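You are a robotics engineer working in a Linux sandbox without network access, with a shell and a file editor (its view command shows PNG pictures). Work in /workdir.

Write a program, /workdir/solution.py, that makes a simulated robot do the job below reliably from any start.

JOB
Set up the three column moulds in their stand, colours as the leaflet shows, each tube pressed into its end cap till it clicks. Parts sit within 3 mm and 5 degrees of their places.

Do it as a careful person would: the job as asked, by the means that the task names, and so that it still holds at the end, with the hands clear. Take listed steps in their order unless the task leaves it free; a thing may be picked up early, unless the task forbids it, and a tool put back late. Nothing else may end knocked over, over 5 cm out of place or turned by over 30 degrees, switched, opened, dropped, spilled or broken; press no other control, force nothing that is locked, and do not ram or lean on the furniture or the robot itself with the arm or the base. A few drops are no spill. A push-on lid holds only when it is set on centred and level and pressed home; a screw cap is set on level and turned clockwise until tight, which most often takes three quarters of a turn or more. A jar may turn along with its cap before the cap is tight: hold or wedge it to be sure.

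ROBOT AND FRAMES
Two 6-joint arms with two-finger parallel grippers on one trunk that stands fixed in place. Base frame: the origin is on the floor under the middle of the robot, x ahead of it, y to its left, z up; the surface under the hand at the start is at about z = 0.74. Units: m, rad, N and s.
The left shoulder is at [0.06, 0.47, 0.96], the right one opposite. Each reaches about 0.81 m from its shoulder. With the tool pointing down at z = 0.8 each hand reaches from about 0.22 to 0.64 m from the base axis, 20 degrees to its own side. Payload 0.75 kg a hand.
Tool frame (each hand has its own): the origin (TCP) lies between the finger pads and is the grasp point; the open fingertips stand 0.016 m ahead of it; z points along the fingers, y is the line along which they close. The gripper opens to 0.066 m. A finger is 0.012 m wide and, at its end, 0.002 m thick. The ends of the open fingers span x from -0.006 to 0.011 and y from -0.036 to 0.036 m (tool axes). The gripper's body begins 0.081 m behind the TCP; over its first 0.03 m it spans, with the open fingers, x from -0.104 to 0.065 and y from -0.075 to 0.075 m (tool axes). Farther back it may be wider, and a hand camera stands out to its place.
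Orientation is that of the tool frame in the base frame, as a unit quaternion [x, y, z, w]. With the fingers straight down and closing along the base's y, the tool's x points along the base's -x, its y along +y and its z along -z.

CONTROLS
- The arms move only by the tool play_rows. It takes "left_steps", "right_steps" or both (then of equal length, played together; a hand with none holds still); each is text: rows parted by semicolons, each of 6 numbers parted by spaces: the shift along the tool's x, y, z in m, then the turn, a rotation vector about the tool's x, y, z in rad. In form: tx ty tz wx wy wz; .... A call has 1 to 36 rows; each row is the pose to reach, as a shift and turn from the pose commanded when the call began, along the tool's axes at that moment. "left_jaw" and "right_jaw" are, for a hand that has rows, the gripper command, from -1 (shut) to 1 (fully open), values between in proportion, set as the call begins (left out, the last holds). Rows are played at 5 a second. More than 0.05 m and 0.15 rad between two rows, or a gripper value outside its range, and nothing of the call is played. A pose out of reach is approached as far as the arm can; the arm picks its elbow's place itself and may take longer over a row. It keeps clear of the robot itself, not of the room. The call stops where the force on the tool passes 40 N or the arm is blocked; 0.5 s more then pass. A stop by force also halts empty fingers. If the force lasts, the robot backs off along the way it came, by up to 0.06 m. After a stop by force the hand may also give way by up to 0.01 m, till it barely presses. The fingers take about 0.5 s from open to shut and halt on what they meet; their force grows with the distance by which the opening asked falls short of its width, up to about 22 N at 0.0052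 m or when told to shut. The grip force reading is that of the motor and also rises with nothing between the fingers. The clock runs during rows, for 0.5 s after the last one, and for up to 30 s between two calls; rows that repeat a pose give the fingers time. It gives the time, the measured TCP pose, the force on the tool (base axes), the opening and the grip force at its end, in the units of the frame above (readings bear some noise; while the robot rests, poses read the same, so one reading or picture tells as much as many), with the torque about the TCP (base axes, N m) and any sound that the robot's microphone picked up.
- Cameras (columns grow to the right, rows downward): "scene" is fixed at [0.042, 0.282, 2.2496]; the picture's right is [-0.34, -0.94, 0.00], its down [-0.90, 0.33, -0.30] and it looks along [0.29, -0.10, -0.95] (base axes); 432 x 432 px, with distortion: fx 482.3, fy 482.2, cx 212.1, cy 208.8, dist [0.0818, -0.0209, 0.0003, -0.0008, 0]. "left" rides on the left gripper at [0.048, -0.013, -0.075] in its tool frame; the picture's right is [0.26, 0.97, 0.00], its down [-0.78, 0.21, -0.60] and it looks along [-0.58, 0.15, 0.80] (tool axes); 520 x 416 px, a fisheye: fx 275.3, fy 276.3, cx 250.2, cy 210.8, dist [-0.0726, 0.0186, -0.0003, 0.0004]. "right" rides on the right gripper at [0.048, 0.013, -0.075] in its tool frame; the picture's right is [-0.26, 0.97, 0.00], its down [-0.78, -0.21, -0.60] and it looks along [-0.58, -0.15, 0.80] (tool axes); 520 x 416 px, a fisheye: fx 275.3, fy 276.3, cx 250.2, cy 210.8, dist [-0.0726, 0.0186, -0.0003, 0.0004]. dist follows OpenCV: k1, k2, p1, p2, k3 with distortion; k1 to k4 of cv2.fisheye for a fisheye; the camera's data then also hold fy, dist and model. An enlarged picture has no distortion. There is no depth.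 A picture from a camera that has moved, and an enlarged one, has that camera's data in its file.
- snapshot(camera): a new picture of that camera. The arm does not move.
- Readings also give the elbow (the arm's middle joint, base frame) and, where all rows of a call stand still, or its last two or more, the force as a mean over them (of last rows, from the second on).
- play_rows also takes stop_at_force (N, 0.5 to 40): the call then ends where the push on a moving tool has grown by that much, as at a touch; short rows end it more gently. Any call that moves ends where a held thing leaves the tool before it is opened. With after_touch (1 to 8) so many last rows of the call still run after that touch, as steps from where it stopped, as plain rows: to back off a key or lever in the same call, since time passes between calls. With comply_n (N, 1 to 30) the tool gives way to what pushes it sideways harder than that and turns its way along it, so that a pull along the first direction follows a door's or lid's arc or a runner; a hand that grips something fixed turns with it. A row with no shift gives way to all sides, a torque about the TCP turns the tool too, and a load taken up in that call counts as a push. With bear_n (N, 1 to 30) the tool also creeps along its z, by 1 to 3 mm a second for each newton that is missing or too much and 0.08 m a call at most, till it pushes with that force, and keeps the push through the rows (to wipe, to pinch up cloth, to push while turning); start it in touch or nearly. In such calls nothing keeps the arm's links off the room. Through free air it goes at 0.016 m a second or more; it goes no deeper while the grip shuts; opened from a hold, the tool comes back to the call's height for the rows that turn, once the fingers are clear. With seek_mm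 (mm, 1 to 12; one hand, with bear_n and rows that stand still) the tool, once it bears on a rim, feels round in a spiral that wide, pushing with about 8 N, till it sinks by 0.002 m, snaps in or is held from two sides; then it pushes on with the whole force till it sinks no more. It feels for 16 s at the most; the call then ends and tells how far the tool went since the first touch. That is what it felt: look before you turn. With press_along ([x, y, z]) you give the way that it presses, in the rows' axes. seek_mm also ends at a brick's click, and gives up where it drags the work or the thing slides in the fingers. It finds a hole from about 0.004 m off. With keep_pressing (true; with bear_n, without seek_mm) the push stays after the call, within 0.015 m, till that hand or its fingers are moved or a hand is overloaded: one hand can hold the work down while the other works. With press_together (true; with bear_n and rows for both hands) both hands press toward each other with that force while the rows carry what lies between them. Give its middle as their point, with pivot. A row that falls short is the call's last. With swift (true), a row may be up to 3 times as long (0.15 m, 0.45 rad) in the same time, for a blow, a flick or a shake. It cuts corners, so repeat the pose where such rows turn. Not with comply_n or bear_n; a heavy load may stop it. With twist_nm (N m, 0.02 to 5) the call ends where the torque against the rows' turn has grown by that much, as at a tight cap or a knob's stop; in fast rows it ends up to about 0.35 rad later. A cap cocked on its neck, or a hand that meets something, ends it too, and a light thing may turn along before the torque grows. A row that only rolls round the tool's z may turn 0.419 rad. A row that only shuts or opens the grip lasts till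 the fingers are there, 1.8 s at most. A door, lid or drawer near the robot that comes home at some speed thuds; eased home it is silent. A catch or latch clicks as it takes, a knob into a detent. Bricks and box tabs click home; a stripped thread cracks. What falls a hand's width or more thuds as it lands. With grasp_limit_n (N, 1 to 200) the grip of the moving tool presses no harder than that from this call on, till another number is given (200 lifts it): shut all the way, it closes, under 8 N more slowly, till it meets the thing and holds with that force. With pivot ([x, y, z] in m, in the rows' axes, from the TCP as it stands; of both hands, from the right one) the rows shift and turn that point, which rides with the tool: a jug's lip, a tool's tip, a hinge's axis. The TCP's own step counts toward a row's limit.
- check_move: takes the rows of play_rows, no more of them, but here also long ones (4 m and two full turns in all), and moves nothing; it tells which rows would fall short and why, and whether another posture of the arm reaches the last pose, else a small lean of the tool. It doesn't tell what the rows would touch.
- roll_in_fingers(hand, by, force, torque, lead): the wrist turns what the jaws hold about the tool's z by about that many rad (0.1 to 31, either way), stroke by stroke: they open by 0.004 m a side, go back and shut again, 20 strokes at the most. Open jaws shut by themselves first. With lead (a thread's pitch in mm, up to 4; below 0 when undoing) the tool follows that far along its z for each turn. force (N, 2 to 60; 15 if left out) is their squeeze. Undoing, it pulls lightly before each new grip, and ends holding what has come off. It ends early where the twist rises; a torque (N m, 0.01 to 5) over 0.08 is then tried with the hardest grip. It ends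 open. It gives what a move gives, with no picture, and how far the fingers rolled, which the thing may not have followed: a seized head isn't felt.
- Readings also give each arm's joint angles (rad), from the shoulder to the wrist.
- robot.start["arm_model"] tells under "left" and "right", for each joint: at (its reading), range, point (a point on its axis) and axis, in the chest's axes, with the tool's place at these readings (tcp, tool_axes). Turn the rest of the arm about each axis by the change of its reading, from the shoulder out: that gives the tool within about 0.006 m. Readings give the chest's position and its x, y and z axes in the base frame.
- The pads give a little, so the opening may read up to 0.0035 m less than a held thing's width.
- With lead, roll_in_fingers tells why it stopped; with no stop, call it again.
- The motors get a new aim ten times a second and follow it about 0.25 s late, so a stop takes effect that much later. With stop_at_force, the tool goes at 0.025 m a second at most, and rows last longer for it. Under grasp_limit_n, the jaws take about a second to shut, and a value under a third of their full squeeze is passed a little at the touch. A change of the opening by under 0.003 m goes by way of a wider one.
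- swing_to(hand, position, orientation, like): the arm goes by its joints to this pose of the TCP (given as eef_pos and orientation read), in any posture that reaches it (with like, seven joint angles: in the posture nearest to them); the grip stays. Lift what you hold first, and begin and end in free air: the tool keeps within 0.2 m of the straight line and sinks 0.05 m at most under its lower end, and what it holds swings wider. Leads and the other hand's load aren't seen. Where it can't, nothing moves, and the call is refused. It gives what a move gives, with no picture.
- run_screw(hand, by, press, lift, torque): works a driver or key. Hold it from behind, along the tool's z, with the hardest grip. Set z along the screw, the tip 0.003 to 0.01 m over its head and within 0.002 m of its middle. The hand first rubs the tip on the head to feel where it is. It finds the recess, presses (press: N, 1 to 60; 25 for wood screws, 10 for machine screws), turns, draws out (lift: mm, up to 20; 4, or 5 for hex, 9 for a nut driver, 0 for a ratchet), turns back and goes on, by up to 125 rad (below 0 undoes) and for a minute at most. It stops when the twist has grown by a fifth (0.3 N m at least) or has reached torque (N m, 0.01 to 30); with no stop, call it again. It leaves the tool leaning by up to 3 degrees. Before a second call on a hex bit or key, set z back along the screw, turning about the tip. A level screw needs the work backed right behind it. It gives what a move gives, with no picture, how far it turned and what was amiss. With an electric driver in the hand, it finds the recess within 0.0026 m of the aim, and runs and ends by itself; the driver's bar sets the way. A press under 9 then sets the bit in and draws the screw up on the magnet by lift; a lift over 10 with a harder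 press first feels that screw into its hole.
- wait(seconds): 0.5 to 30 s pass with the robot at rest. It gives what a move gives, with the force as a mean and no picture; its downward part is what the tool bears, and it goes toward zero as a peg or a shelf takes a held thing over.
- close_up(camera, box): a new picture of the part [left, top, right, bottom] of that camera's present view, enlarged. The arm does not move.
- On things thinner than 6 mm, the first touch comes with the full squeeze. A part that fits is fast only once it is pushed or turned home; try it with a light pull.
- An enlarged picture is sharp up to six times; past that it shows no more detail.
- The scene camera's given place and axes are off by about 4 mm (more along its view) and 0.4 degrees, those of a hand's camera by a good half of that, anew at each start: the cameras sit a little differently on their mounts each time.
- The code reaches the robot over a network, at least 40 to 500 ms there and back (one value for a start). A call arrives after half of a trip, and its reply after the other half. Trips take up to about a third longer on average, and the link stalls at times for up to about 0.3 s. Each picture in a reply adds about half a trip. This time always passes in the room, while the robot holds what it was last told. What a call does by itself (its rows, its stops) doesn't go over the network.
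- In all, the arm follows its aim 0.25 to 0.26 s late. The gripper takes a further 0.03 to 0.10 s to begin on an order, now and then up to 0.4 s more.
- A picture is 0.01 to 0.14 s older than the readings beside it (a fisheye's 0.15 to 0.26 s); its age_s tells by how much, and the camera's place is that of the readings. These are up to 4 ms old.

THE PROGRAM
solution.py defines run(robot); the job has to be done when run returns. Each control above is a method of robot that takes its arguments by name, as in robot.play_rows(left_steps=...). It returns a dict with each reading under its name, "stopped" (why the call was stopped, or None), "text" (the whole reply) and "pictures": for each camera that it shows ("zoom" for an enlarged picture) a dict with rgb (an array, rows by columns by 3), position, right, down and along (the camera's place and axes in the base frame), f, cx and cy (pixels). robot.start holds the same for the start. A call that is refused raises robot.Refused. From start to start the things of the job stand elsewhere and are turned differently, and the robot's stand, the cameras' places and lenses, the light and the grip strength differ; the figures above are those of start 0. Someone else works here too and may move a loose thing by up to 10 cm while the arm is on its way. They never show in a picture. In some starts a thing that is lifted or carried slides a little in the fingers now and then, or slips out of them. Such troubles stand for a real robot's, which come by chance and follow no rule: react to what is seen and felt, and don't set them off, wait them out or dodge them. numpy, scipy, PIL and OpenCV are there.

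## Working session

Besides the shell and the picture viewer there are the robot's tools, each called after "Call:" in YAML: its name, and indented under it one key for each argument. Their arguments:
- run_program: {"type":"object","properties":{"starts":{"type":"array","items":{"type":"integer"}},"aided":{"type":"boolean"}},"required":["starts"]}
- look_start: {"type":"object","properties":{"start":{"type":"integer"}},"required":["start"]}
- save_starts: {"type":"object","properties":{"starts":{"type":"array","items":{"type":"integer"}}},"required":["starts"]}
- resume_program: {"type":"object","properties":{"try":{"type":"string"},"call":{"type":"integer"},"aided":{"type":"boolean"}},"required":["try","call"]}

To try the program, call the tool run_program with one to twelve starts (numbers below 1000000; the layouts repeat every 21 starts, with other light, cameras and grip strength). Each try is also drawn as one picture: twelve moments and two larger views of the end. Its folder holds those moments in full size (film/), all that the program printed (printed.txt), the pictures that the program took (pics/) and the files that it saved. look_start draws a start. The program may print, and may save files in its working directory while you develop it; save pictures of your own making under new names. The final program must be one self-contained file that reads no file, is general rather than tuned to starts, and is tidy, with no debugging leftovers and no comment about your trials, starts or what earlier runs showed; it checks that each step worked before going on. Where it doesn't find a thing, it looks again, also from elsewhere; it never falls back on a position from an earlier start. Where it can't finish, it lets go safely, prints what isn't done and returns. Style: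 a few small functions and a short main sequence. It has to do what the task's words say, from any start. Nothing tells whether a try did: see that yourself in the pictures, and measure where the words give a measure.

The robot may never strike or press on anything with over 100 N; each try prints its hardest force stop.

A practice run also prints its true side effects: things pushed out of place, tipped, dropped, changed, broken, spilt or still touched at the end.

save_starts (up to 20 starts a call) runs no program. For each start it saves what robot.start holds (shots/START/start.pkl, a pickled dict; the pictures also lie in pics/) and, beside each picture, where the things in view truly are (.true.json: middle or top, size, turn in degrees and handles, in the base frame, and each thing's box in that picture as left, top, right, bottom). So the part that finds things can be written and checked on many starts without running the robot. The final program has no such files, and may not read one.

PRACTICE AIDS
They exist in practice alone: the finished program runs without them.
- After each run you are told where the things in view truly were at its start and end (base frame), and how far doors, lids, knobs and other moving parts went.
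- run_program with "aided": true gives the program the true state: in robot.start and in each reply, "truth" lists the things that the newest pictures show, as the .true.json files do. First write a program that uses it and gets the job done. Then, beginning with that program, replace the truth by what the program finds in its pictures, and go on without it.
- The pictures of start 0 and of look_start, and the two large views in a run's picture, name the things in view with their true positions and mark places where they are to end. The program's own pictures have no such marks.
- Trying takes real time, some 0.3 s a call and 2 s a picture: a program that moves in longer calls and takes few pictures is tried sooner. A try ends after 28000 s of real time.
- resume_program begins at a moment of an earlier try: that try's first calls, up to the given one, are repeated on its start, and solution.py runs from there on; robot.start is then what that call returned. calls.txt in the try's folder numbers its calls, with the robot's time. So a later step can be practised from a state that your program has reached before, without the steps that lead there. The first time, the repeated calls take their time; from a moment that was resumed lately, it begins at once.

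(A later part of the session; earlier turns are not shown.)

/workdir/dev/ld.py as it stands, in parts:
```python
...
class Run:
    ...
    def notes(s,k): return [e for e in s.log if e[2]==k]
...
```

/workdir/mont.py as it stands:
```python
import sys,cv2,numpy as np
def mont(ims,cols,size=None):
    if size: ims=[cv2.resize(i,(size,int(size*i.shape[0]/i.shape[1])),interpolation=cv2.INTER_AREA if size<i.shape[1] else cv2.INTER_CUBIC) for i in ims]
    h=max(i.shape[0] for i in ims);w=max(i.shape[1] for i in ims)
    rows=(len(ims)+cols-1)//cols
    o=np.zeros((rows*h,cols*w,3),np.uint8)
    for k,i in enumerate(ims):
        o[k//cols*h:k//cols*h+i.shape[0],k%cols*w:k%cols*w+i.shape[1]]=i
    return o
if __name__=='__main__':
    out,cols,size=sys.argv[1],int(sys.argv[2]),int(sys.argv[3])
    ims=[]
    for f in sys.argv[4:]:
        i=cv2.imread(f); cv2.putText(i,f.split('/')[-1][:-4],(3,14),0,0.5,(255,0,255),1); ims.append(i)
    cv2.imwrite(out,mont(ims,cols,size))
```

```bash
cd /workdir && cat tr.sh dev/xdrop.py dev/ld.py; sed -n '/^#544/,$p' runs/021_start142/trace.txt | grep -v -e '  view' -e travel -e steady -e vantages | cut -c1-190 | head -120; ls runs/021_start142
```

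```text
#!/bin/bash
# tr.sh run [grep -v pattern] : trace without survey
grep -v "inspect\|FOUND\|${2:-travel}" /workdir/runs/$1/trace.txt | cut -c1-${3:-190}


def experiment(robot):
    dice = np.random.default_rng(int(abs(robot.start["pictures"]["scene"]["position"][1]) * 1e5))
    plain, drops = Arm.follow, []

    def follow(self, path, free=True, **options):
        far = norm((self.tool(path[-1]) - self.tool())[:2, 3]) > 0.06
        if self.held and far and len(drops) < 5 and dice.uniform() < 0.3:
            row = min(len(path), dice.integers(9, 23))
            drops.append(self.held)
            plain(self, path[:row])
            DEV.say("DROP", self.held, row, len(path), self.held.pose)
            self.jaws(OPEN)
            self.rise(0.03)
            self.jaws(0)
            path = np.linspace(self.q, path[-1], 12)
        plain(self, path, free, **options)
    Arm.follow = follow
    global print
    print = lambda *a: None
    job(robot)
"""helpers to load a run"""
import sys,glob,json;sys.path.insert(0,'/workdir/dev');sys.path.insert(0,'/workdir')
from lib import *
from mont import mont
np.set_printoptions(precision=1,suppress=True,linewidth=200)
def unpack(t): return Thing(*t[:4],*[[unpack(r) for r in t[4]]] if len(t)>4 else [])
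class Run:
    def __init__(s,name):
        s.dir=sorted(glob.glob(f'/workdir/runs/{name}*'))[0];s.log=pickle.load(open(s.dir+'/log.pkl','rb'));s.zs=sorted(glob.glob(s.dir+'/pics/*_zoom.png'),key=lambda f:int(f.split('/')[-1].split('_')[0]))
    def pic(s,n):
        f=s.zs[n-1];d=json.load(open(f[:-4]+'.json'));d['rgb']=cv2.imread(f)[...,::-1].copy();d['number']=n;return d
    def notes(s,k): return [e for e in s.log if e[2]==k]
    def draw(s,e,scale=1):
        _,_,_,n,vp,t,fit,scr=e;v=View(s.pic(n),vp);im=cv2.resize(v.rgb[...,::-1],None,fx=scale,fy=scale,interpolation=cv2.INTER_CUBIC)
        for pose,c in((t[2],(0,0,255)),(fit[0],(0,255,0))):
            for p in v.outline(unpack(t).at(pose),[unpack(x) for x in scr])[1]: cv2.circle(im,tuple((((p+.5)*scale-.5)*16).astype(int)),10,c,-1,cv2.LINE_AA,4)
        cv2.putText(im,f'z{n} {t[0]} {fit[1]:.2f}',(3,14),0,.5,(255,0,255),1);return im
if __name__=='__main__':
    r=Run(sys.argv[1]);cols,size=int(sys.argv[2]),int(sys.argv[3]);ims=[]
    for a in sys.argv[4:]:
        n,_,k=a.partition(':');n=int(n);es=[e for e in r.notes('fit') if e[3]==n and e[5][0].startswith(k)] if k!='raw' else []
        if es: ims.append(r.draw(es[-1],max(1,size/520)))
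        else:
            im=r.pic(n)['rgb'][...,::-1].copy();cv2.putText(im,f'z{n}',(3,14),0,.5,(255,0,255),1);ims.append(im)
    cv2.imwrite('/tmp/m.png',mont(ims,cols,size))
#544 z237 1161s/1614 eyed teal guide fit[(360.4 -89.0 757.7 t8.5) s0.11 n-65] <-7.0 -17.9 5.4|-6.5 -5.1 0.3>
#544 z237 1161s/1614 SETBACK the teal guide is not where it was
#544 z237 1161s/1614 STATE
#554 z244 1175s/1631 inspect teal guide fit[(413.0 -131.6 749.0 t0.1) s0.87 n172] colour 1.00
#555 z245 1175s/1634 inspect yellow guide fit[(336.9 -202.8 749.0 t0.1) s0.87 n170] colour 1.00
#555 z245 1175s/1634 SURVEY missing
#555 z245 1175s/1634 STATE
#555 z245 1175s/1634 plan teal guide plan[3.0 left h26 lean40 goal (553.5 77.9 865.4 t0.0)]
#559 z246 1191s/1646 eyed teal guide fit[(413.2 -129.9 749.1 t0.7) s0.79 n124] <0.2 1.7 0.1|0.3 0.7 0.0>
#561 z247 1194s/1649 eyed teal guide fit[(413.5 -130.0 749.2 t0.7) s0.76 n118] <0.3 -0.0 0.1|0.1 -0.1 -0.0>
#564 z247 1199s/1653 shut 0.0532 <0.9 -0.8 2.0|-0.2 0.0 0.3>
#566 z247 1204s/1659 DROP teal guide 9 16 (497.3 -23.5 931.9 t4.6)
#570 z247 1210s/1664 SETBACK the teal guide has left the fingers
#570 z247 1210s/1664 STATE
#579 z254 1220s/1678 inspect teal guide fit[(441.6 -24.4 749.0 t0.1) s0.71 n118] colour 1.00
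#580 z255 1220s/1681 inspect yellow guide fit[(336.9 -202.8 749.0 t0.1) s0.87 n170] colour 1.00
#580 z255 1220s/1681 SURVEY missing
#580 z255 1220s/1681 STATE
#580 z255 1220s/1682 plan teal guide plan[2.5 left h26 lean32 goal (553.5 77.9 865.4 t0.0)]
#584 z256 1235s/1694 eyed teal guide fit[(443.9 -22.3 742.1 t0.2) s0.59 n72] <2.3 2.1 -6.9|-0.0 0.3 -0.0>
#586 z257 1238s/1699 eyed teal guide fit[(444.2 -22.3 742.1 t0.2) s0.48 n42] <0.3 -0.1 0.0|-0.2 -0.2 0.0>
#586 z257 1238s/1699 SETBACK the teal guide is not where it was
#586 z257 1238s/1699 STATE
#596 z264 1252s/1715 inspect teal guide fit[(441.6 -24.4 749.0 t0.1) s0.70 n116] colour 1.00
#597 z265 1252s/1718 inspect yellow guide fit[(336.9 -202.8 749.0 t0.1) s0.87 n170] colour 1.00
#597 z265 1252s/1718 SURVEY missing
#597 z265 1252s/1718 STATE
#597 z265 1252s/1719 plan teal guide plan[2.0 left h26 lean32 goal (553.5 77.9 865.4 t0.0)]
#601 z266 1267s/1729 eyed teal guide fit[(443.8 -22.1 741.5 t0.3) s0.59 n71] <2.3 2.2 -7.5|-0.0 0.4 -0.0>
#604 z267 1271s/1734 eyed teal guide fit[(444.3 -22.5 742.9 t1.0) s0.49 n44] <0.4 -0.4 1.4|-0.6 -1.1 0.0>
#604 z267 1271s/1734 SETBACK the teal guide is not where it was
#604 z267 1271s/1734 STATE
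#614 z274 1285s/1751 inspect teal guide fit[(441.6 -24.4 749.0 t0.1) s0.70 n116] colour 1.00
#615 z275 1285s/1756 inspect yellow guide fit[(336.9 -202.8 749.0 t0.1) s0.87 n170] colour 1.00
#615 z275 1285s/1756 SURVEY missing
#615 z275 1285s/1756 STATE
#615 z275 1285s/1757 plan teal guide plan[1.9 left h26 lean24 goal (553.5 77.9 865.4 t0.0)]
#619 z276 1300s/1769 eyed teal guide fit[(443.7 -22.2 741.7 t0.5) s0.59 n74] <2.1 2.2 -7.4|0.3 0.4 0.0>
#621 z277 1303s/1772 eyed teal guide fit[(444.0 -22.3 742.6 t0.4) s0.58 n67] <0.3 -0.1 0.9|-0.2 0.0 0.0>
#624 z277 1308s/1776 shut 0.0531 <0.3 -0.7 0.5|-0.0 -0.1 -0.2>
#629 z279 1321s/1795   target 278 teal rod fit[(555.3 78.0 764.3 t0.2) s0.76 n26] <0.2 -0.1 -0.0|-0.1 0.2 0.0>
#629 z279 1321s/1795   target 279 teal rod fit[(555.5 78.4 764.3 t0.1) s0.66 n20] <0.3 0.1 -0.0|-0.0 0.1 0.0>
#629 z279 1321s/1797 SETBACK the teal guide can't be made out over its place
#629 z279 1321s/1797 STATE
#647 z286 1358s/1836 inspect teal guide fit[(442.0 -25.7 749.0 t0.1) s0.71 n118] colour 1.00
#648 z287 1358s/1839 inspect yellow guide fit[(336.9 -202.8 749.0 t0.1) s0.87 n170] colour 1.00
#648 z287 1358s/1839 SURVEY missing
#648 z287 1358s/1839 STATE
#648 z287 1358s/1840 plan teal guide plan[2.2 left h26 lean32 goal (553.5 77.9 865.4 t0.0)]
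#652 z288 1373s/1851 eyed teal guide fit[(444.3 -23.7 741.6 t0.5) s0.56 n64] <2.3 2.0 -7.4|0.0 0.6 -0.0>
#654 z289 1376s/1855 eyed teal guide fit[(444.7 -23.3 742.3 t0.4) s0.46 n34] <0.3 0.3 0.7|-0.4 -0.7 0.0>
#654 z289 1376s/1855 SETBACK the teal guide is not where it was
#654 z289 1376s/1855 STATE
#664 z296 1390s/1870 inspect teal guide fit[(442.0 -25.6 749.0 t0.1) s0.71 n120] colour 1.00
#665 z297 1390s/1872 inspect yellow guide fit[(336.9 -202.8 749.0 t0.1) s0.87 n170] colour 1.00
#665 z297 1390s/1872 SURVEY missing
#665 z297 1390s/1872 STATE
#665 z297 1390s/1873 plan teal guide plan[2.5 left h22 lean-32 goal (553.5 77.9 865.4 t0.0)]
#669 z298 1407s/1886 eyed teal guide fit[(444.8 -22.9 742.7 t3.3) s0.63 n86] <2.8 2.8 -6.3|3.1 1.0 -0.1>
#671 z299 1410s/1890 eyed teal guide fit[(445.9 -22.9 741.5 t3.2) s0.57 n66] <1.0 -0.0 -1.2|-0.1 -1.8 -0.1>
#673 z299 1414s/1894 shut 0.0541 <-0.6 -1.0 2.7|-0.2 -0.2 0.2>
#679 z301 1440s/1927   target 300 teal rod fit[(555.5 78.0 764.4 t0.1) s0.20 n-6] <-0.0 -0.6 0.0|0.1 -0.0 -0.0>
#679 z301 1440s/1927   target 301 teal rod fit[(555.4 78.5 764.3 t0.1) s0.80 n30] <0.1 0.1 -0.0|-0.0 0.1 0.0>
#679 z301 1440s/1928 OFF teal guide rod <-2.3 -0.4 20.8|1.0 3.2 -0.1> true(548 70 946 t178)
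#683 z303 1446s/1938   target 302 teal rod fit[(557.3 77.4 764.3 t0.4) s0.21 n-8] <2.7 -1.4 -0.0|0.2 0.4 0.0>
#683 z303 1446s/1938   target 303 teal rod fit[(555.3 78.5 764.3 t0.0) s0.79 n24] <-0.2 0.2 0.0|-0.0 0.0 0.0>
#683 z303 1446s/1939 OFF teal guide rod <-0.5 0.2 5.0|0.4 0.0 -0.2> true(549 71 930 t179)
#686 z305 1457s/1955   target 304 teal rod fit[(555.6 78.3 764.3 t0.1) s0.60 n18] <0.2 -0.1 -0.0|0.0 0.0 -0.0>
#686 z305 1457s/1955   target 305 teal rod fit[(554.9 78.0 764.3 t0.1) s0.67 n14] <-0.9 -0.5 -0.0|0.1 -0.1 -0.0>
#686 z305 1457s/1956 OFF teal guide rod <-0.1 -0.2 -8.7|-0.3 0.2 -0.3> true(549 71 917 t179)
#690 z307 1462s/1968   target 306 white tube fit[(553.0 77.2 763.6 t1.2) s0.00 n0] <0.0 0.0 0.0|-0.0 0.0 -0.0>
#690 z307 1462s/1968   target 307 white tube fit[(553.4 77.2 763.6 t1.2) s0.77 n100] <0.3 -0.0 -0.0|0.0 -0.0 -0.0>
#690 z307 1462s/1969 OFF teal guide tube <-0.5 0.2 4.6|0.4 0.4 -0.2> true(550 70 895 t179)
#693 z309 1473s/1989   target 308 white tube fit[(553.0 77.2 763.6 t1.2) s0.00 n0] <0.0 0.0 0.0|-0.0 0.0 -0.0>
#693 z309 1473s/1989   target 309 white tube fit[(553.4 76.7 763.6 t1.3) s0.92 n63] <0.6 -0.5 -0.0|0.1 0.1 -0.0>
#693 z309 1473s/1990 OFF teal guide tube <-0.9 -0.3 -7.0|0.3 0.6 0.2> true(550 69 884 t179)
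#694 z309 1477s/1996 press 0.002 <-0.0 -0.7 0.9|-0.3 -0.1 0.0>
#699 z311 1482s/2007 PLACED teal guide <-2.1 -0.2 0.7|0.9 1.8 -0.0> true(547 70 884 t180)
#699 z311 1482s/2007 STATE
#699 z311 1482s/2007 plan yellow guide plan[1.7 right h26 lean40 goal (553.6 5.9 865.4 t0.0)]
#704 z312 1502s/2021 eyed yellow guide fit[(338.7 -204.6 752.5 t0.9) s0.77 n120] <1.8 -1.8 3.5|-0.4 0.8 -0.0>
#706 z313 1505s/2024 eyed yellow guide fit[(338.7 -204.6 752.6 t1.0) s0.78 n124] <0.1 0.1 0.1|-0.0 0.1 0.0>
#708 z313 1508s/2026 shut 0.0539 <0.3 -0.1 -0.1|0.2 -0.2 0.1>
#713 z315 1523s/2045   target 314 yellow rod fit[(555.0 6.0 763.6 t0.2) s0.72 n25] <0.1 0.0 -0.0|0.0 0.1 0.0>
#713 z315 1523s/2045   target 315 yellow rod fit[(554.9 6.3 763.6 t0.3) s0.78 n32] <0.2 -0.1 -0.0|0.2 0.2 -0.0>
#713 z315 1523s/2046 OFF yellow guide rod <1.6 -2.5 21.0|0.3 1.0 -0.1> true(550 -4 938 t1)
#716 z317 1527s/2055   target 316 yellow rod fit[(554.9 6.0 763.6 t0.1) s0.59 n11] <-0.3 0.1 0.0|0.0 0.0 0.0>
#716 z317 1527s/2055   target 317 yellow rod fit[(555.1 6.2 763.6 t0.2) s0.94 n29] <0.2 0.2 -0.0|0.1 0.1 0.0>
#716 z317 1527s/2056 OFF yellow guide rod <-1.0 -0.5 2.9|-0.3 0.3 -0.1> true(548 -1 921 t2)
#719 z319 1538s/2071   target 318 yellow rod fit[(554.5 5.7 763.7 t0.1) s0.62 n10] <-0.9 -0.4 0.0|0.1 -0.1 0.0>
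#719 z319 1538s/2071   target 319 yellow rod fit[(555.2 6.1 763.6 t0.1) s0.96 n22] <0.1 0.2 -0.0|0.0 0.0 0.0>
#719 z319 1538s/2072 OFF yellow guide rod <0.8 -0.0 -8.8|-0.1 -0.0 -0.1> true(549 -1 909 t2)
#723 z321 1543s/2083   target 320 white tube fit[(553.4 5.5 763.5 t1.3) s0.89 n126] <-0.3 0.0 -0.0|-0.1 -0.0 0.0>
#723 z321 1543s/2083   target 321 white tube fit[(553.2 5.5 763.6 t1.5) s0.84 n142] <-0.2 0.0 -0.0|-0.1 0.1 0.0>
#723 z321 1543s/2083 OFF yellow guide tube <-0.1 -0.0 7.0|0.1 0.1 -0.1> true(550 -2 891 t2)
#726 z323 1554s/2103   target 322 white tube fit[(553.5 6.0 763.5 t1.3) s0.88 n36] <-0.4 0.6 -0.0|-0.1 -0.1 0.0>
#726 z323 1554s/2103   target 323 white tube fit[(553.2 5.5 763.7 t1.2) s0.84 n70] <-0.8 0.3 0.2|-0.3 -0.1 0.0>
#726 z323 1554s/2104 OFF yellow guide tube <-0.1 0.5 -7.2|-0.0 -0.5 0.1> true(551 -1 877 t2)
#727 z323 1558s/2111 press 0.002 <1.8 -1.7 1.5|0.3 -0.6 0.0>
#732 z325 1563s/2121 PLACED yellow guide <2.8 0.2 0.2|-0.0 1.2 0.0> true(553 -2 876 t0)
#732 z325 1563s/2121 STATE
#735 z325 1582s/2133 END {'play_rows': 1321, 'close_up': 322}
calls.txt
film
film.png
log.pkl
pics
printed.txt
solution.py
start.pkl
trace.txt
```

```bash
cd /workdir/dev && export OMP_NUM_THREADS=1 && cat > s9.py <<'E'
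"""where dropped things came to rest"""
from ld import *
for d in sorted(glob.glob(f'/workdir/runs/{sys.argv[1]}*')):
    r=Run(d.split('/')[-1]);calls=r.notes('call');print(d.split('/')[-1])
    st=[t for t in pickle.load(open(d+'/start.pkl','rb'))['truth'] if 'stand' in t['name']][0]['centre']
    lines=[l for l in open(d+'/trace.txt') if 'left the fingers' in l]
    for l in lines:
        n=int(l.split()[0][1:]);kind=l.split()[6]
        before=[e for e in calls if e[0]<=n-12 and e[5].get('truth')]
        seen={}
        for e in calls:
            if n<e[0]<=n+22:
                for t in e[5].get('truth',[]):
                    if t['name'].endswith(kind): seen[tuple(np.round((np.array(t['centre'])-[st[0],st[1],.749])*1000).astype(int))]=t.get('tilt')
        print('  ',n,l.split()[5],kind,'stand',st[:2],' '.join(f'({a},{b},{c})t{v}' for (a,b,c),v in seen.items()))
E
python3 s9.py 021; cd ..; python3 mont.py /tmp/m.png 3 520 $(for s in 126 131 136; do ls runs/021_start$s/film/* | tail -2 | head -1; done); ls runs/021_start136/film
```

```text
021_start126
   59 orange cap stand [0.552, 0.12] (-93,52,20)t10 (-155,301,12)t0 (-174,410,12)t0
   97 orange cap stand [0.552, 0.12] (0,-72,22)t0 (-155,301,12)t0 (-174,410,12)t0
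   449 orange cap stand [0.552, 0.12] (0,-72,22)t0 (1,-1,22)t0 (-99,352,12)t0
   569 white tube stand [0.552, 0.12] (0,-71,69)t0 (-14,98,135)t0 (-22,499,46)t0
021_start130
   207 white tube stand [0.552, 0.02] (0,-72,69)t0 (-110,111,26)t88 (34,503,17)t89
   258 white tube stand [0.552, 0.02] (0,-72,69)t0 (-101,-94,35)t99 (34,503,17)t89
   523 teal guide stand [0.552, 0.02] (0,71,127)t0 (-61,-411,10)t0 (-207,-207,10)t0 (-60,-411,10)t0 (-61,-411,48)t0 (-3,-2,188)t1 (-2,-2,189)t1
021_start131
   103 orange cap stand [0.552, -0.03] (1,-71,22)t0 (-37,41,30)t0 (-24,498,3)t0
   290 white tube stand [0.552, -0.03] (1,-71,69)t0 (1,1,69)t0 (111,-64,45)t111
021_start133
   170 white tube stand [0.602, 0.07] (2,-74,69)t0 (-10,301,55)t0 (64,505,46)t0
   220 white tube stand [0.602, 0.07] (1,-73,69)t0 (1,-2,70)t0 (64,505,46)t0
   268 white tube stand [0.602, 0.07] (1,-73,69)t0 (2,-2,69)t0 (2,72,69)t0
   311 purple rod stand [0.602, 0.07] (-149,-129,75)t0 (-250,-203,66)t0 (24,-226,75)t0
   432 purple guide stand [0.602, 0.07] (-187,-110,10)t0 (59,-508,1)t0 (-243,-6,2)t1
021_start134
   109 orange cap stand [0.552, 0.02] (1,-72,22)t0 (1,0,22)t0 (-38,131,30)t0
   144 orange cap stand [0.552, 0.02] (1,-72,22)t0 (1,0,22)t0 (-1,72,22)t0
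   488 wooden yoke stand [0.552, 0.02] (0,-1,74)t0
021_start136
00_0s.png
01_57s.png
02_142s.png
03_218s.png
04_341s.png
05_549s.png
06_845s.png
07_1102s.png
08_1357s.png
09_1584s.png
10_1966s.png
11_2345s.pngTraceback (most recent call last):
  File "/workdir/dev/s9.py", line 5, in <module>
    st=[t for t in pickle.load(open(d+'/start.pkl','rb'))['truth'] if 'stand' in t['name']][0]['centre']
       ~~~~~~~~~~~~~~~~~~~~~~~~~~~~~~~~~~~~~~~~~~~~~~~~~~~~~~~~~~~~~~~~~~~~~~~~~~~~~~~~~~~~^^^
IndexError: list index out of range
```

```bash
cd /workdir; sed -n '/^#144 /,/^#243 /p' runs/021_start134/trace.txt | grep -v -e '  view' -e travel -e steady -e vantages | grep -e cap -e SURVEY | cut -c1-170 | head -40; echo; sed -n '/^#488 /,/^#600 /p' runs/021_start134/trace.txt | grep -e yoke -e SURVEY | cut -c1-170 | head -30; echo;  sed -n '/^#87 /,/^#253 /p' runs/021_start136/trace.txt | grep -e cap -e SURVEY | cut -c1-170 | head -40
```

```text
#144 z73 391s/497 SETBACK the orange cap has left the fingers
#156 z82 403s/525 inspect orange cap fit[(746.5 639.7 751.0 t21.7) s0.39 n4] colour 1.00
#157 z83 403s/526 inspect orange cap fit[(523.2 -103.6 767.0 t0.0) s0.11 n-66] colour 0.69
#158 z84 403s/527 inspect orange cap fit[(565.2 143.7 767.0 t0.0) s0.20 n-38] colour 0.14
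#159 z85 403s/529 inspect orange cap fit[(547.1 198.7 749.0 t0.0) s0.14 n-58] colour -0.41
#160 z86 403s/531 inspect orange cap fit[(641.6 6.2 749.0 t0.0) s0.03 n-89] colour -0.61
#161 z87 403s/532 inspect orange cap fit[(460.2 -51.7 749.0 t0.0) s0.07 n-77] colour -1.15
#170 z96 403s/565 inspect orange cap fit[(552.7 88.5 767.5 t1.1) s0.81 n142] colour 0.00
#171 z97 403s/567 inspect orange cap fit[(569.7 146.2 795.4 t89.8) s0.78 n114] colour 0.59
#172 z98 403s/569 inspect orange cap fit[(540.4 146.4 795.4 t89.8) s0.78 n114] colour 0.13
#173 z99 403s/571 inspect orange cap fit[(572.1 194.3 777.5 t90.2) s0.70 n94] colour -0.21
#174 z100 403s/574 inspect orange cap fit[(513.7 -102.6 795.1 t100.4) s0.36 n6] colour 0.79
#175 z101 403s/575 inspect orange cap fit[(737.1 633.0 768.4 t89.3) s0.53 n10] colour 1.00
#176 z102 403s/576 inspect orange cap fit[(737.8 632.9 768.6 t90.6) s0.62 n14] colour 1.00
#176 z102 403s/576 SURVEY missing
#176 z102 403s/590 plan orange cap plan[11.5 left h4 lean128 goal (448.4 233.8 777.4 t90.0)]
#179 z103 459s/601 eyed orange cap fit[(727.0 642.6 763.1 t101.5) s0.25 n-13] <-10.9 9.7 -5.5|8.0 10.8 -1.4>
#179 z103 459s/601 SETBACK the orange cap is not where it was
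#190 z112 470s/625 inspect orange cap fit[(758.9 639.7 750.9 t21.7) s0.34 n0] colour 1.00
#191 z113 470s/627 inspect orange cap fit[(567.2 143.4 767.0 t0.0) s0.25 n-24] colour 0.28
#192 z114 470s/628 inspect orange cap fit[(522.5 -103.2 767.0 t0.0) s0.09 n-70] colour 0.72
#193 z115 470s/629 inspect orange cap fit[(548.3 209.2 749.0 t0.0) s0.11 n-66] colour -0.57
#194 z116 470s/630 inspect orange cap fit[(642.3 11.5 749.0 t0.0) s0.02 n-94] colour -0.64
#195 z117 470s/631 inspect orange cap fit[(460.3 -45.2 749.0 t0.0) s0.09 n-73] colour -1.20
#204 z126 470s/666 inspect orange cap fit[(552.8 88.6 767.5 t1.0) s0.81 n142] colour 0.00
#205 z127 470s/668 inspect orange cap fit[(569.7 146.2 795.4 t89.8) s0.78 n116] colour 0.59
#206 z128 470s/671 inspect orange cap fit[(540.3 146.4 795.4 t89.8) s0.77 n112] colour 0.12
#207 z129 470s/674 inspect orange cap fit[(544.8 156.5 795.4 t89.3) s0.74 n104] colour 0.85
#208 z130 470s/676 inspect orange cap fit[(509.4 82.5 795.4 t91.1) s0.31 n-6] colour 0.64
#209 z131 470s/678 inspect orange cap fit[(523.5 -102.0 795.5 t90.5) s0.29 n-11] colour 0.47
#210 z132 470s/680 inspect orange cap fit[(537.0 146.4 795.4 t89.8) s0.77 n111] colour 0.12
#210 z132 470s/680 SURVEY missing
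#210 z132 470s/706 plan orange cap plan[17.9 left h4 lean128 goal (448.4 233.8 777.4 t90.0)]
#213 z133 534s/720 eyed orange cap fit[(556.0 169.0 802.0 t83.9) s0.33 n-0] <11.2 12.5 6.6|5.4 -0.8 4.7>
#213 z133 534s/720 SETBACK the orange cap is not where it was
#224 z142 545s/750 inspect orange cap fit[(566.9 143.5 767.0 t0.0) s0.26 n-23] colour 0.27
#225 z143 545s/751 inspect orange cap fit[(760.1 639.7 751.1 t22.1) s0.39 n4] colour 1.00
#226 z144 545s/753 inspect orange cap fit[(521.3 -102.4 767.0 t0.0) s0.12 n-63] colour 0.69
#227 z145 545s/755 inspect orange cap fit[(641.0 -39.5 749.0 t0.0) s0.04 n-88] colour -0.61
#228 z146 545s/757 inspect orange cap fit[(460.3 -52.9 749.0 t0.0) s0.08 n-76] colour -1.13

#488 z360 1022s/1431 SETBACK the wooden yoke has left the fingers
#498 z367 1033s/1455 inspect wooden yoke fit[(554.5 382.9 759.0 t0.0) s0.14 n-128] colour 1.00
#499 z368 1033s/1457 inspect wooden yoke fit[(565.3 310.0 767.0 t0.0) s0.22 n-74] colour 1.00
#500 z369 1033s/1460 inspect wooden yoke fit[(375.0 -376.0 759.0 t0.0) s0.12 n-142] colour 1.00
#501 z370 1033s/1464 inspect wooden yoke fit[(565.2 309.8 767.0 t0.0) s0.23 n-68] colour 1.00
#502 z371 1033s/1466 inspect wooden yoke fit[(575.5 81.3 767.1 t0.1) s0.34 n7] colour 1.00
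#503 z372 1033s/1468 inspect wooden yoke fit[(370.7 -232.2 759.0 t0.0) s0.12 n-143] colour 1.00
#513 z382 1033s/1519 inspect wooden yoke fit[(571.9 8.9 783.0 t10.5) s0.63 n206] colour 1.00
#514 z383 1033s/1522 inspect wooden yoke fit[(575.0 82.3 776.0 t10.2) s0.53 n125] colour 1.00
#515 z384 1033s/1526 inspect wooden yoke fit[(573.7 9.7 779.7 t11.7) s0.62 n197] colour 1.00
#516 z385 1033s/1531 inspect wooden yoke fit[(574.0 155.5 771.2 t9.5) s0.34 n3] colour 1.00
#517 z386 1033s/1535 inspect wooden yoke fit[(575.3 -64.9 773.0 t10.0) s0.41 n50] colour 1.00
#518 z387 1033s/1538 inspect wooden yoke fit[(572.0 9.1 783.1 t10.8) s0.64 n214] colour 1.00
#518 z387 1033s/1538 SURVEY missing
#518 z387 1033s/1538 plan wooden yoke plan[6.4 right h16 lean48 goal (556.6 15.3 817.2 t0.0)]
#522 z388 1100s/1550 eyed wooden yoke fit[(567.1 13.1 761.5 t10.7) s0.33 n-0] <-4.8 4.0 -21.5|0.4 -0.1 -0.4>
#522 z388 1100s/1550 SETBACK the wooden yoke is not where it was
#532 z395 1114s/1578 inspect wooden yoke fit[(574.4 452.5 759.0 t0.0) s0.14 n-130] colour 1.00
#533 z396 1114s/1581 inspect wooden yoke fit[(565.5 308.5 767.0 t0.0) s0.24 n-66] colour 1.00
#534 z397 1114s/1584 inspect wooden yoke fit[(368.7 -374.9 759.0 t0.0) s0.12 n-146] colour 1.00
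#535 z398 1114s/1586 inspect wooden yoke fit[(564.4 309.9 767.0 t0.0) s0.24 n-62] colour 1.00
#536 z399 1114s/1589 inspect wooden yoke fit[(575.4 81.2 767.1 t0.1) s0.35 n13] colour 1.00
#537 z400 1114s/1591 inspect wooden yoke fit[(382.2 -303.8 759.0 t0.0) s0.11 n-150] colour 1.00
#547 z410 1114s/1647 inspect wooden yoke fit[(572.2 8.4 781.6 t9.4) s0.64 n214] colour 1.00
#548 z411 1114s/1650 inspect wooden yoke fit[(571.6 8.4 782.6 t9.4) s0.63 n206] colour 1.00
#549 z412 1114s/1655 inspect wooden yoke fit[(574.0 155.6 771.7 t10.0) s0.34 n4] colour 1.00
#550 z413 1114s/1658 inspect wooden yoke fit[(571.9 8.6 783.7 t11.2) s0.61 n196] colour 1.00
#551 z414 1114s/1662 inspect wooden yoke fit[(575.4 -65.0 772.8 t9.9) s0.42 n55] colour 1.00
#552 z415 1114s/1665 inspect wooden yoke fit[(571.9 9.0 782.9 t10.4) s0.66 n222] colour 1.00
#552 z415 1114s/1665 SURVEY missing

#87 z43 238s/323 SETBACK the orange cap has left the fingers
#99 z51 256s/351 inspect orange cap fit[(472.0 489.7 749.4 t19.5) s0.89 n156] colour 1.00
#102 z54 256s/358 inspect orange cap fit[(526.7 146.3 767.0 t0.0) s0.31 n-6] colour 1.00
#103 z55 256s/360 inspect orange cap fit[(795.8 692.1 740.0 t0.0) s0.13 n-4] colour 0.13
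#104 z56 256s/361 inspect orange cap fit[(496.3 99.0 749.0 t0.0) s0.07 n-76] colour -1.48
#105 z57 256s/362 inspect orange cap fit[(679.2 115.5 749.0 t0.0) s0.03 n-90] colour 0.01
#106 z58 256s/363 inspect orange cap fit[(498.0 3.2 749.0 t0.0) s0.06 n-81] colour -1.16
#107 z59 256s/365 inspect orange cap fit[(348.6 2.7 749.0 t0.0) s0.17 n-48] colour 0.23
#115 z67 256s/395 inspect orange cap fit[(524.7 144.4 792.0 t175.1) s0.46 n21] colour 1.00
#116 z68 256s/397 inspect orange cap fit[(606.2 -92.6 795.3 t89.7) s0.28 n-10] colour 0.60
#117 z69 256s/400 inspect orange cap fit[(576.7 -102.0 796.0 t91.4) s0.32 n-3] colour 0.65
#118 z70 256s/402 inspect orange cap fit[(546.5 -8.6 795.4 t93.3) s0.27 n-16] colour 0.54
#119 z71 256s/405 inspect orange cap fit[(584.3 57.9 791.3 t179.3) s0.62 n48] colour -2.12
#120 z72 256s/406 inspect orange cap fit[(584.2 128.6 791.5 t179.1) s0.60 n45] colour -2.00
#120 z72 256s/406 SURVEY missing orange cap
#129 z79 292s/416 inspect orange cap fit[(532.5 148.7 762.2 t20.9) s0.45 n36] colour 1.00
#130 z80 292s/417 inspect orange cap fit[(801.7 690.4 740.0 t0.0) s0.00 n0] colour 0.28
#131 z81 292s/418 inspect orange cap fit[(497.7 79.1 749.0 t0.0) s0.08 n-75] colour -1.11
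#132 z82 292s/420 inspect orange cap fit[(678.4 108.4 749.0 t0.0) s0.03 n-90] colour 0.05
#133 z83 292s/421 inspect orange cap fit[(497.7 4.9 749.0 t0.0) s0.08 n-74] colour -1.15
#134 z84 292s/423 inspect orange cap fit[(586.0 -12.2 774.2 t13.9) s0.47 n40] colour 0.00
#135 z85 292s/433 inspect orange cap fit[(525.1 144.7 791.5 t175.8) s0.47 n22] colour 1.00
#136 z86 292s/435 inspect orange cap fit[(606.0 -77.6 795.4 t87.9) s0.34 n2] colour 0.85
#137 z87 292s/437 inspect orange cap fit[(574.5 -101.8 795.8 t90.9) s0.33 n-0] colour 0.58
#138 z88 292s/438 inspect orange cap fit[(521.5 -9.6 794.1 t86.7) s0.26 n-12] colour 0.65
#139 z89 292s/440 inspect orange cap fit[(584.3 57.9 791.3 t179.4) s0.60 n45] colour -2.14
#140 z90 292s/442 inspect orange cap fit[(584.3 128.6 791.4 t179.2) s0.63 n50] colour -1.98
#140 z90 292s/442 SURVEY missing orange cap
#149 z97 322s/459 inspect orange cap fit[(527.8 147.6 769.3 t16.7) s0.45 n36] colour 1.00
#150 z98 322s/460 inspect orange cap fit[(808.4 686.1 740.0 t0.0) s0.00 n0] colour 0.40
#151 z99 322s/462 inspect orange cap fit[(497.6 77.6 749.0 t0.0) s0.07 n-77] colour -1.12
#152 z100 322s/463 inspect orange cap fit[(678.3 71.7 749.0 t0.0) s0.03 n-90] colour 0.03
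#153 z101 322s/465 inspect orange cap fit[(497.8 6.4 749.0 t0.0) s0.11 n-66] colour -1.10
#154 z102 322s/467 inspect orange cap fit[(602.2 -67.1 767.0 t0.0) s0.13 n-60] colour 0.11
#155 z103 322s/478 inspect orange cap fit[(525.1 144.9 791.1 t176.3) s0.45 n20] colour 1.00
#156 z104 322s/480 inspect orange cap fit[(606.0 -77.7 795.4 t88.0) s0.32 n-2] colour 0.86
#157 z105 322s/482 inspect orange cap fit[(576.9 -103.5 795.4 t90.0) s0.26 n-12] colour 0.72
#158 z106 322s/485 inspect orange cap fit[(521.6 -8.5 794.2 t86.9) s0.24 n-15] colour 0.66
#159 z107 322s/487 inspect orange cap fit[(584.3 128.4 791.5 t179.1) s0.60 n45] colour -1.99
#160 z108 322s/488 inspect orange cap fit[(584.4 57.9 791.3 t179.4) s0.64 n51] colour -2.13
```

View /tmp/m.png

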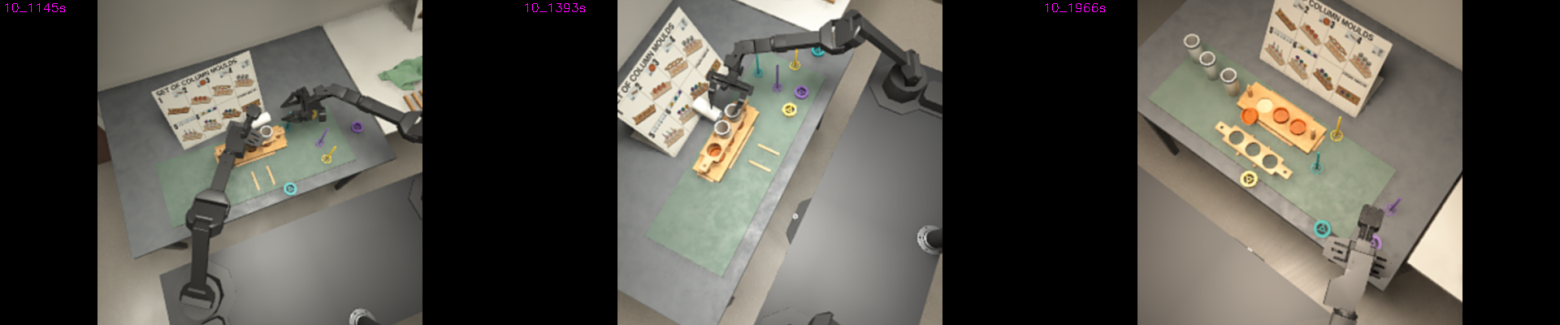

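```bash
cd /workdir/dev && export OMP_NUM_THREADS=1 && cat s8.py fake.py; python3 s8.py 2>&1 | tail -20; python3 ld.py 021_start136 4 400 54:raw 54 51 45:raw; cp /tmp/m.png /tmp/a.png;  python3 ld.py 021_start134 4 400 96 97 382 76:raw; cp /tmp/m.png /tmp/b.png; python3 ld.py 021_start142 4 400 254:raw 255:raw 256:raw 312:raw; cp /tmp/m.png /tmp/c.png; python3 -c "
import cv2,numpy as np
cv2.imwrite('/tmp/m.png',np.vstack([cv2.imread(f'/tmp/{k}.png') for k in 'abc']))"
```

```text
"""where slips happened and where the part was found"""
from ld import *
for d in sorted(glob.glob(f'/workdir/runs/{sys.argv[1]}*')):
    L=open(d+'/trace.txt').read().split('\n')
    for i,l in enumerate(L):
        if 'REPLY' in l and 'left the tool' in l:
            r=Run(d.split('/')[-1]);n=int(l.split()[0][1:]);p=[x for x in L[:i] if ' plan ' in x][-1].split();hand=p[7]
            pos=[np.round(np.array(e[5][hand+'_eef_pos'])*1000) for e in r.notes('call') if e[0] in(n-1,n)]
            nxt=[x for x in L[i:] if ' eyed ' in x][:1]
            print(d[-12:],n,p[5],*l.split()[5:9],*pos,p[10:13],'->',nxt and ' '.join(nxt[0].split()[5:10]))
from ld import *
import lib,os
os.makedirs('/tmp/w',exist_ok=True);os.chdir('/tmp/w')
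class Fake:
    """emulates scene close-ups from the tiles of run 012"""
    def __init__(s,n):
        r=Run(f'012_start{n}');s.start=pickle.load(open(r.dir+'/start.pkl','rb'));p=pickle.load(open(r.dir+'/parked.pkl','rb'));s.truth=p['truth']+s.start['truth']
        s.whole=View(p['pictures']['scene']);L=s.whole.lens;s.f,s.c=6*L['f'],np.array([6*L['cx'],6*L['cy']]);g=(np.stack(np.meshgrid(np.arange(432),np.arange(432)),-1)*6+2.5-s.c)/s.f;s.big=cv2.resize(cv2.remap(L['rgb'],np.float32(s.whole.project(s.whole.eye+g@s.whole.pose[:3,:2].T+s.whole.pose[:3,2])),None,cv2.INTER_LINEAR,borderMode=cv2.BORDER_REPLICATE),(2592,2592));s.pics=[]
        for k in range(len(r.zs)):
            t=r.pic(k+1);a=s.f/t['f'];v=View(t);px=s.whole.project(v.on_level(np.stack(np.meshgrid(np.arange(3,432,6),np.arange(3,432,6)),-1),.74))
            ref=cv2.remap(L['rgb'],np.float32(px),None,cv2.INTER_LINEAR,borderMode=cv2.BORDER_REPLICATE);g=np.median((ref+1.)/(cv2.resize(t['rgb'],(72,72),interpolation=cv2.INTER_AREA)+1.),axis=(0,1))
            cv2.warpAffine((t['rgb']*g).clip(0,255).astype(np.uint8),np.array([[a,0,s.c[0]-a*t['cx']],[0,a,s.c[1]-a*t['cy']]]),(2592,2592),dst=s.big,flags=cv2.INTER_LINEAR,borderMode=cv2.BORDER_TRANSPARENT)
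        s.proto={k:t[k] for k in('position','right','down','along')}
    def close_up(s,camera,box):
        L=s.whole.lens;b=(np.array(box,float).reshape(2,2)-(L['cx'],L['cy']))/L['f'];r2=(b**2).sum(1,keepdims=True);b=b/(1+L['dist'][0]*r2+L['dist'][1]*r2**2)*s.f+s.c
        h=int(np.ptp(b,axis=0).max()/2);o=(b.mean(0)-h).astype(int);crop=cv2.warpAffine(s.big,np.float32([[1,0,-o[0]],[0,1,-o[1]]]),(2*h,2*h),borderMode=cv2.BORDER_REPLICATE);a=432/(2*h)
        d=dict(s.proto,rgb=cv2.resize(crop,(432,432),interpolation=cv2.INTER_AREA),f=s.f*a,cx=(s.c[0]-o[0]+.5)*a-.5,cy=(s.c[1]-o[1]+.5)*a-.5,number=len(s.pics)+1);s.pics.append(d)
        return {'pictures':{'zoom':d}}
    def pic(s,n): return s.pics[n-1]
    draw=Run.draw
if __name__=='__main__':
    lib.travel=lambda *a:None;ims=[]
    for n in map(int,sys.argv[2:]):
        t0=time.time();f=Fake(n);b=Bench(f);DEV.log=[];survey(b);o=f'{n} {time.time()-t0:.0f}s z{len(f.pics)} '
        try: o+=''.join(c[0] for c in read_leaflet(b))
        except Exception as e: o+=' LEAFLET '+str(e)
        off=0
        for t in(b.stand,*b.parts):
            if t.pose is None: o+=f' | {t} MISSING';ims+=[f.draw(e) for e in DEV.log if e[2]=='fit' and e[5][:2]==(t.kind,t.colour)][:2];continue
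            T=min([x for x in f.truth if x['name'].endswith(t.kind)],key=lambda x:norm(x['centre']-t.middle));d=(t.middle-T['centre']-off)*1000
            if t is b.stand: off=d*(1,1,0)/1000;continue
            e=[e for e in DEV.log if e[2]=='fit' and e[6][0] is t.pose][0]
            if norm(d)>4.5 or abs(np.degrees(tilt(t.pose))-T['tilt'])>4 or e[6][1]<.65: o+=f" | {t} {d} t{np.degrees(tilt(t.pose)):.0f}/{T['tilt']} s{e[6][1]:.2f}";ims.append(f.draw(e))
        print(o);pickle.dump((b.camera,[t.pose for t in(b.stand,b.board,b.leaflet,*b.parts)]),open(f'/tmp/w/survey{n}.pkl','wb'))
    if ims: cv2.imwrite(f'/tmp/m{sys.argv[1]}.png',mont(ims[:12],4,380))
Traceback (most recent call last):
  File "/workdir/dev/s8.py", line 3, in <module>
    for d in sorted(glob.glob(f'/workdir/runs/{sys.argv[1]}*')):
                                               ~~~~~~~~^^^
IndexError: list index out of range
```

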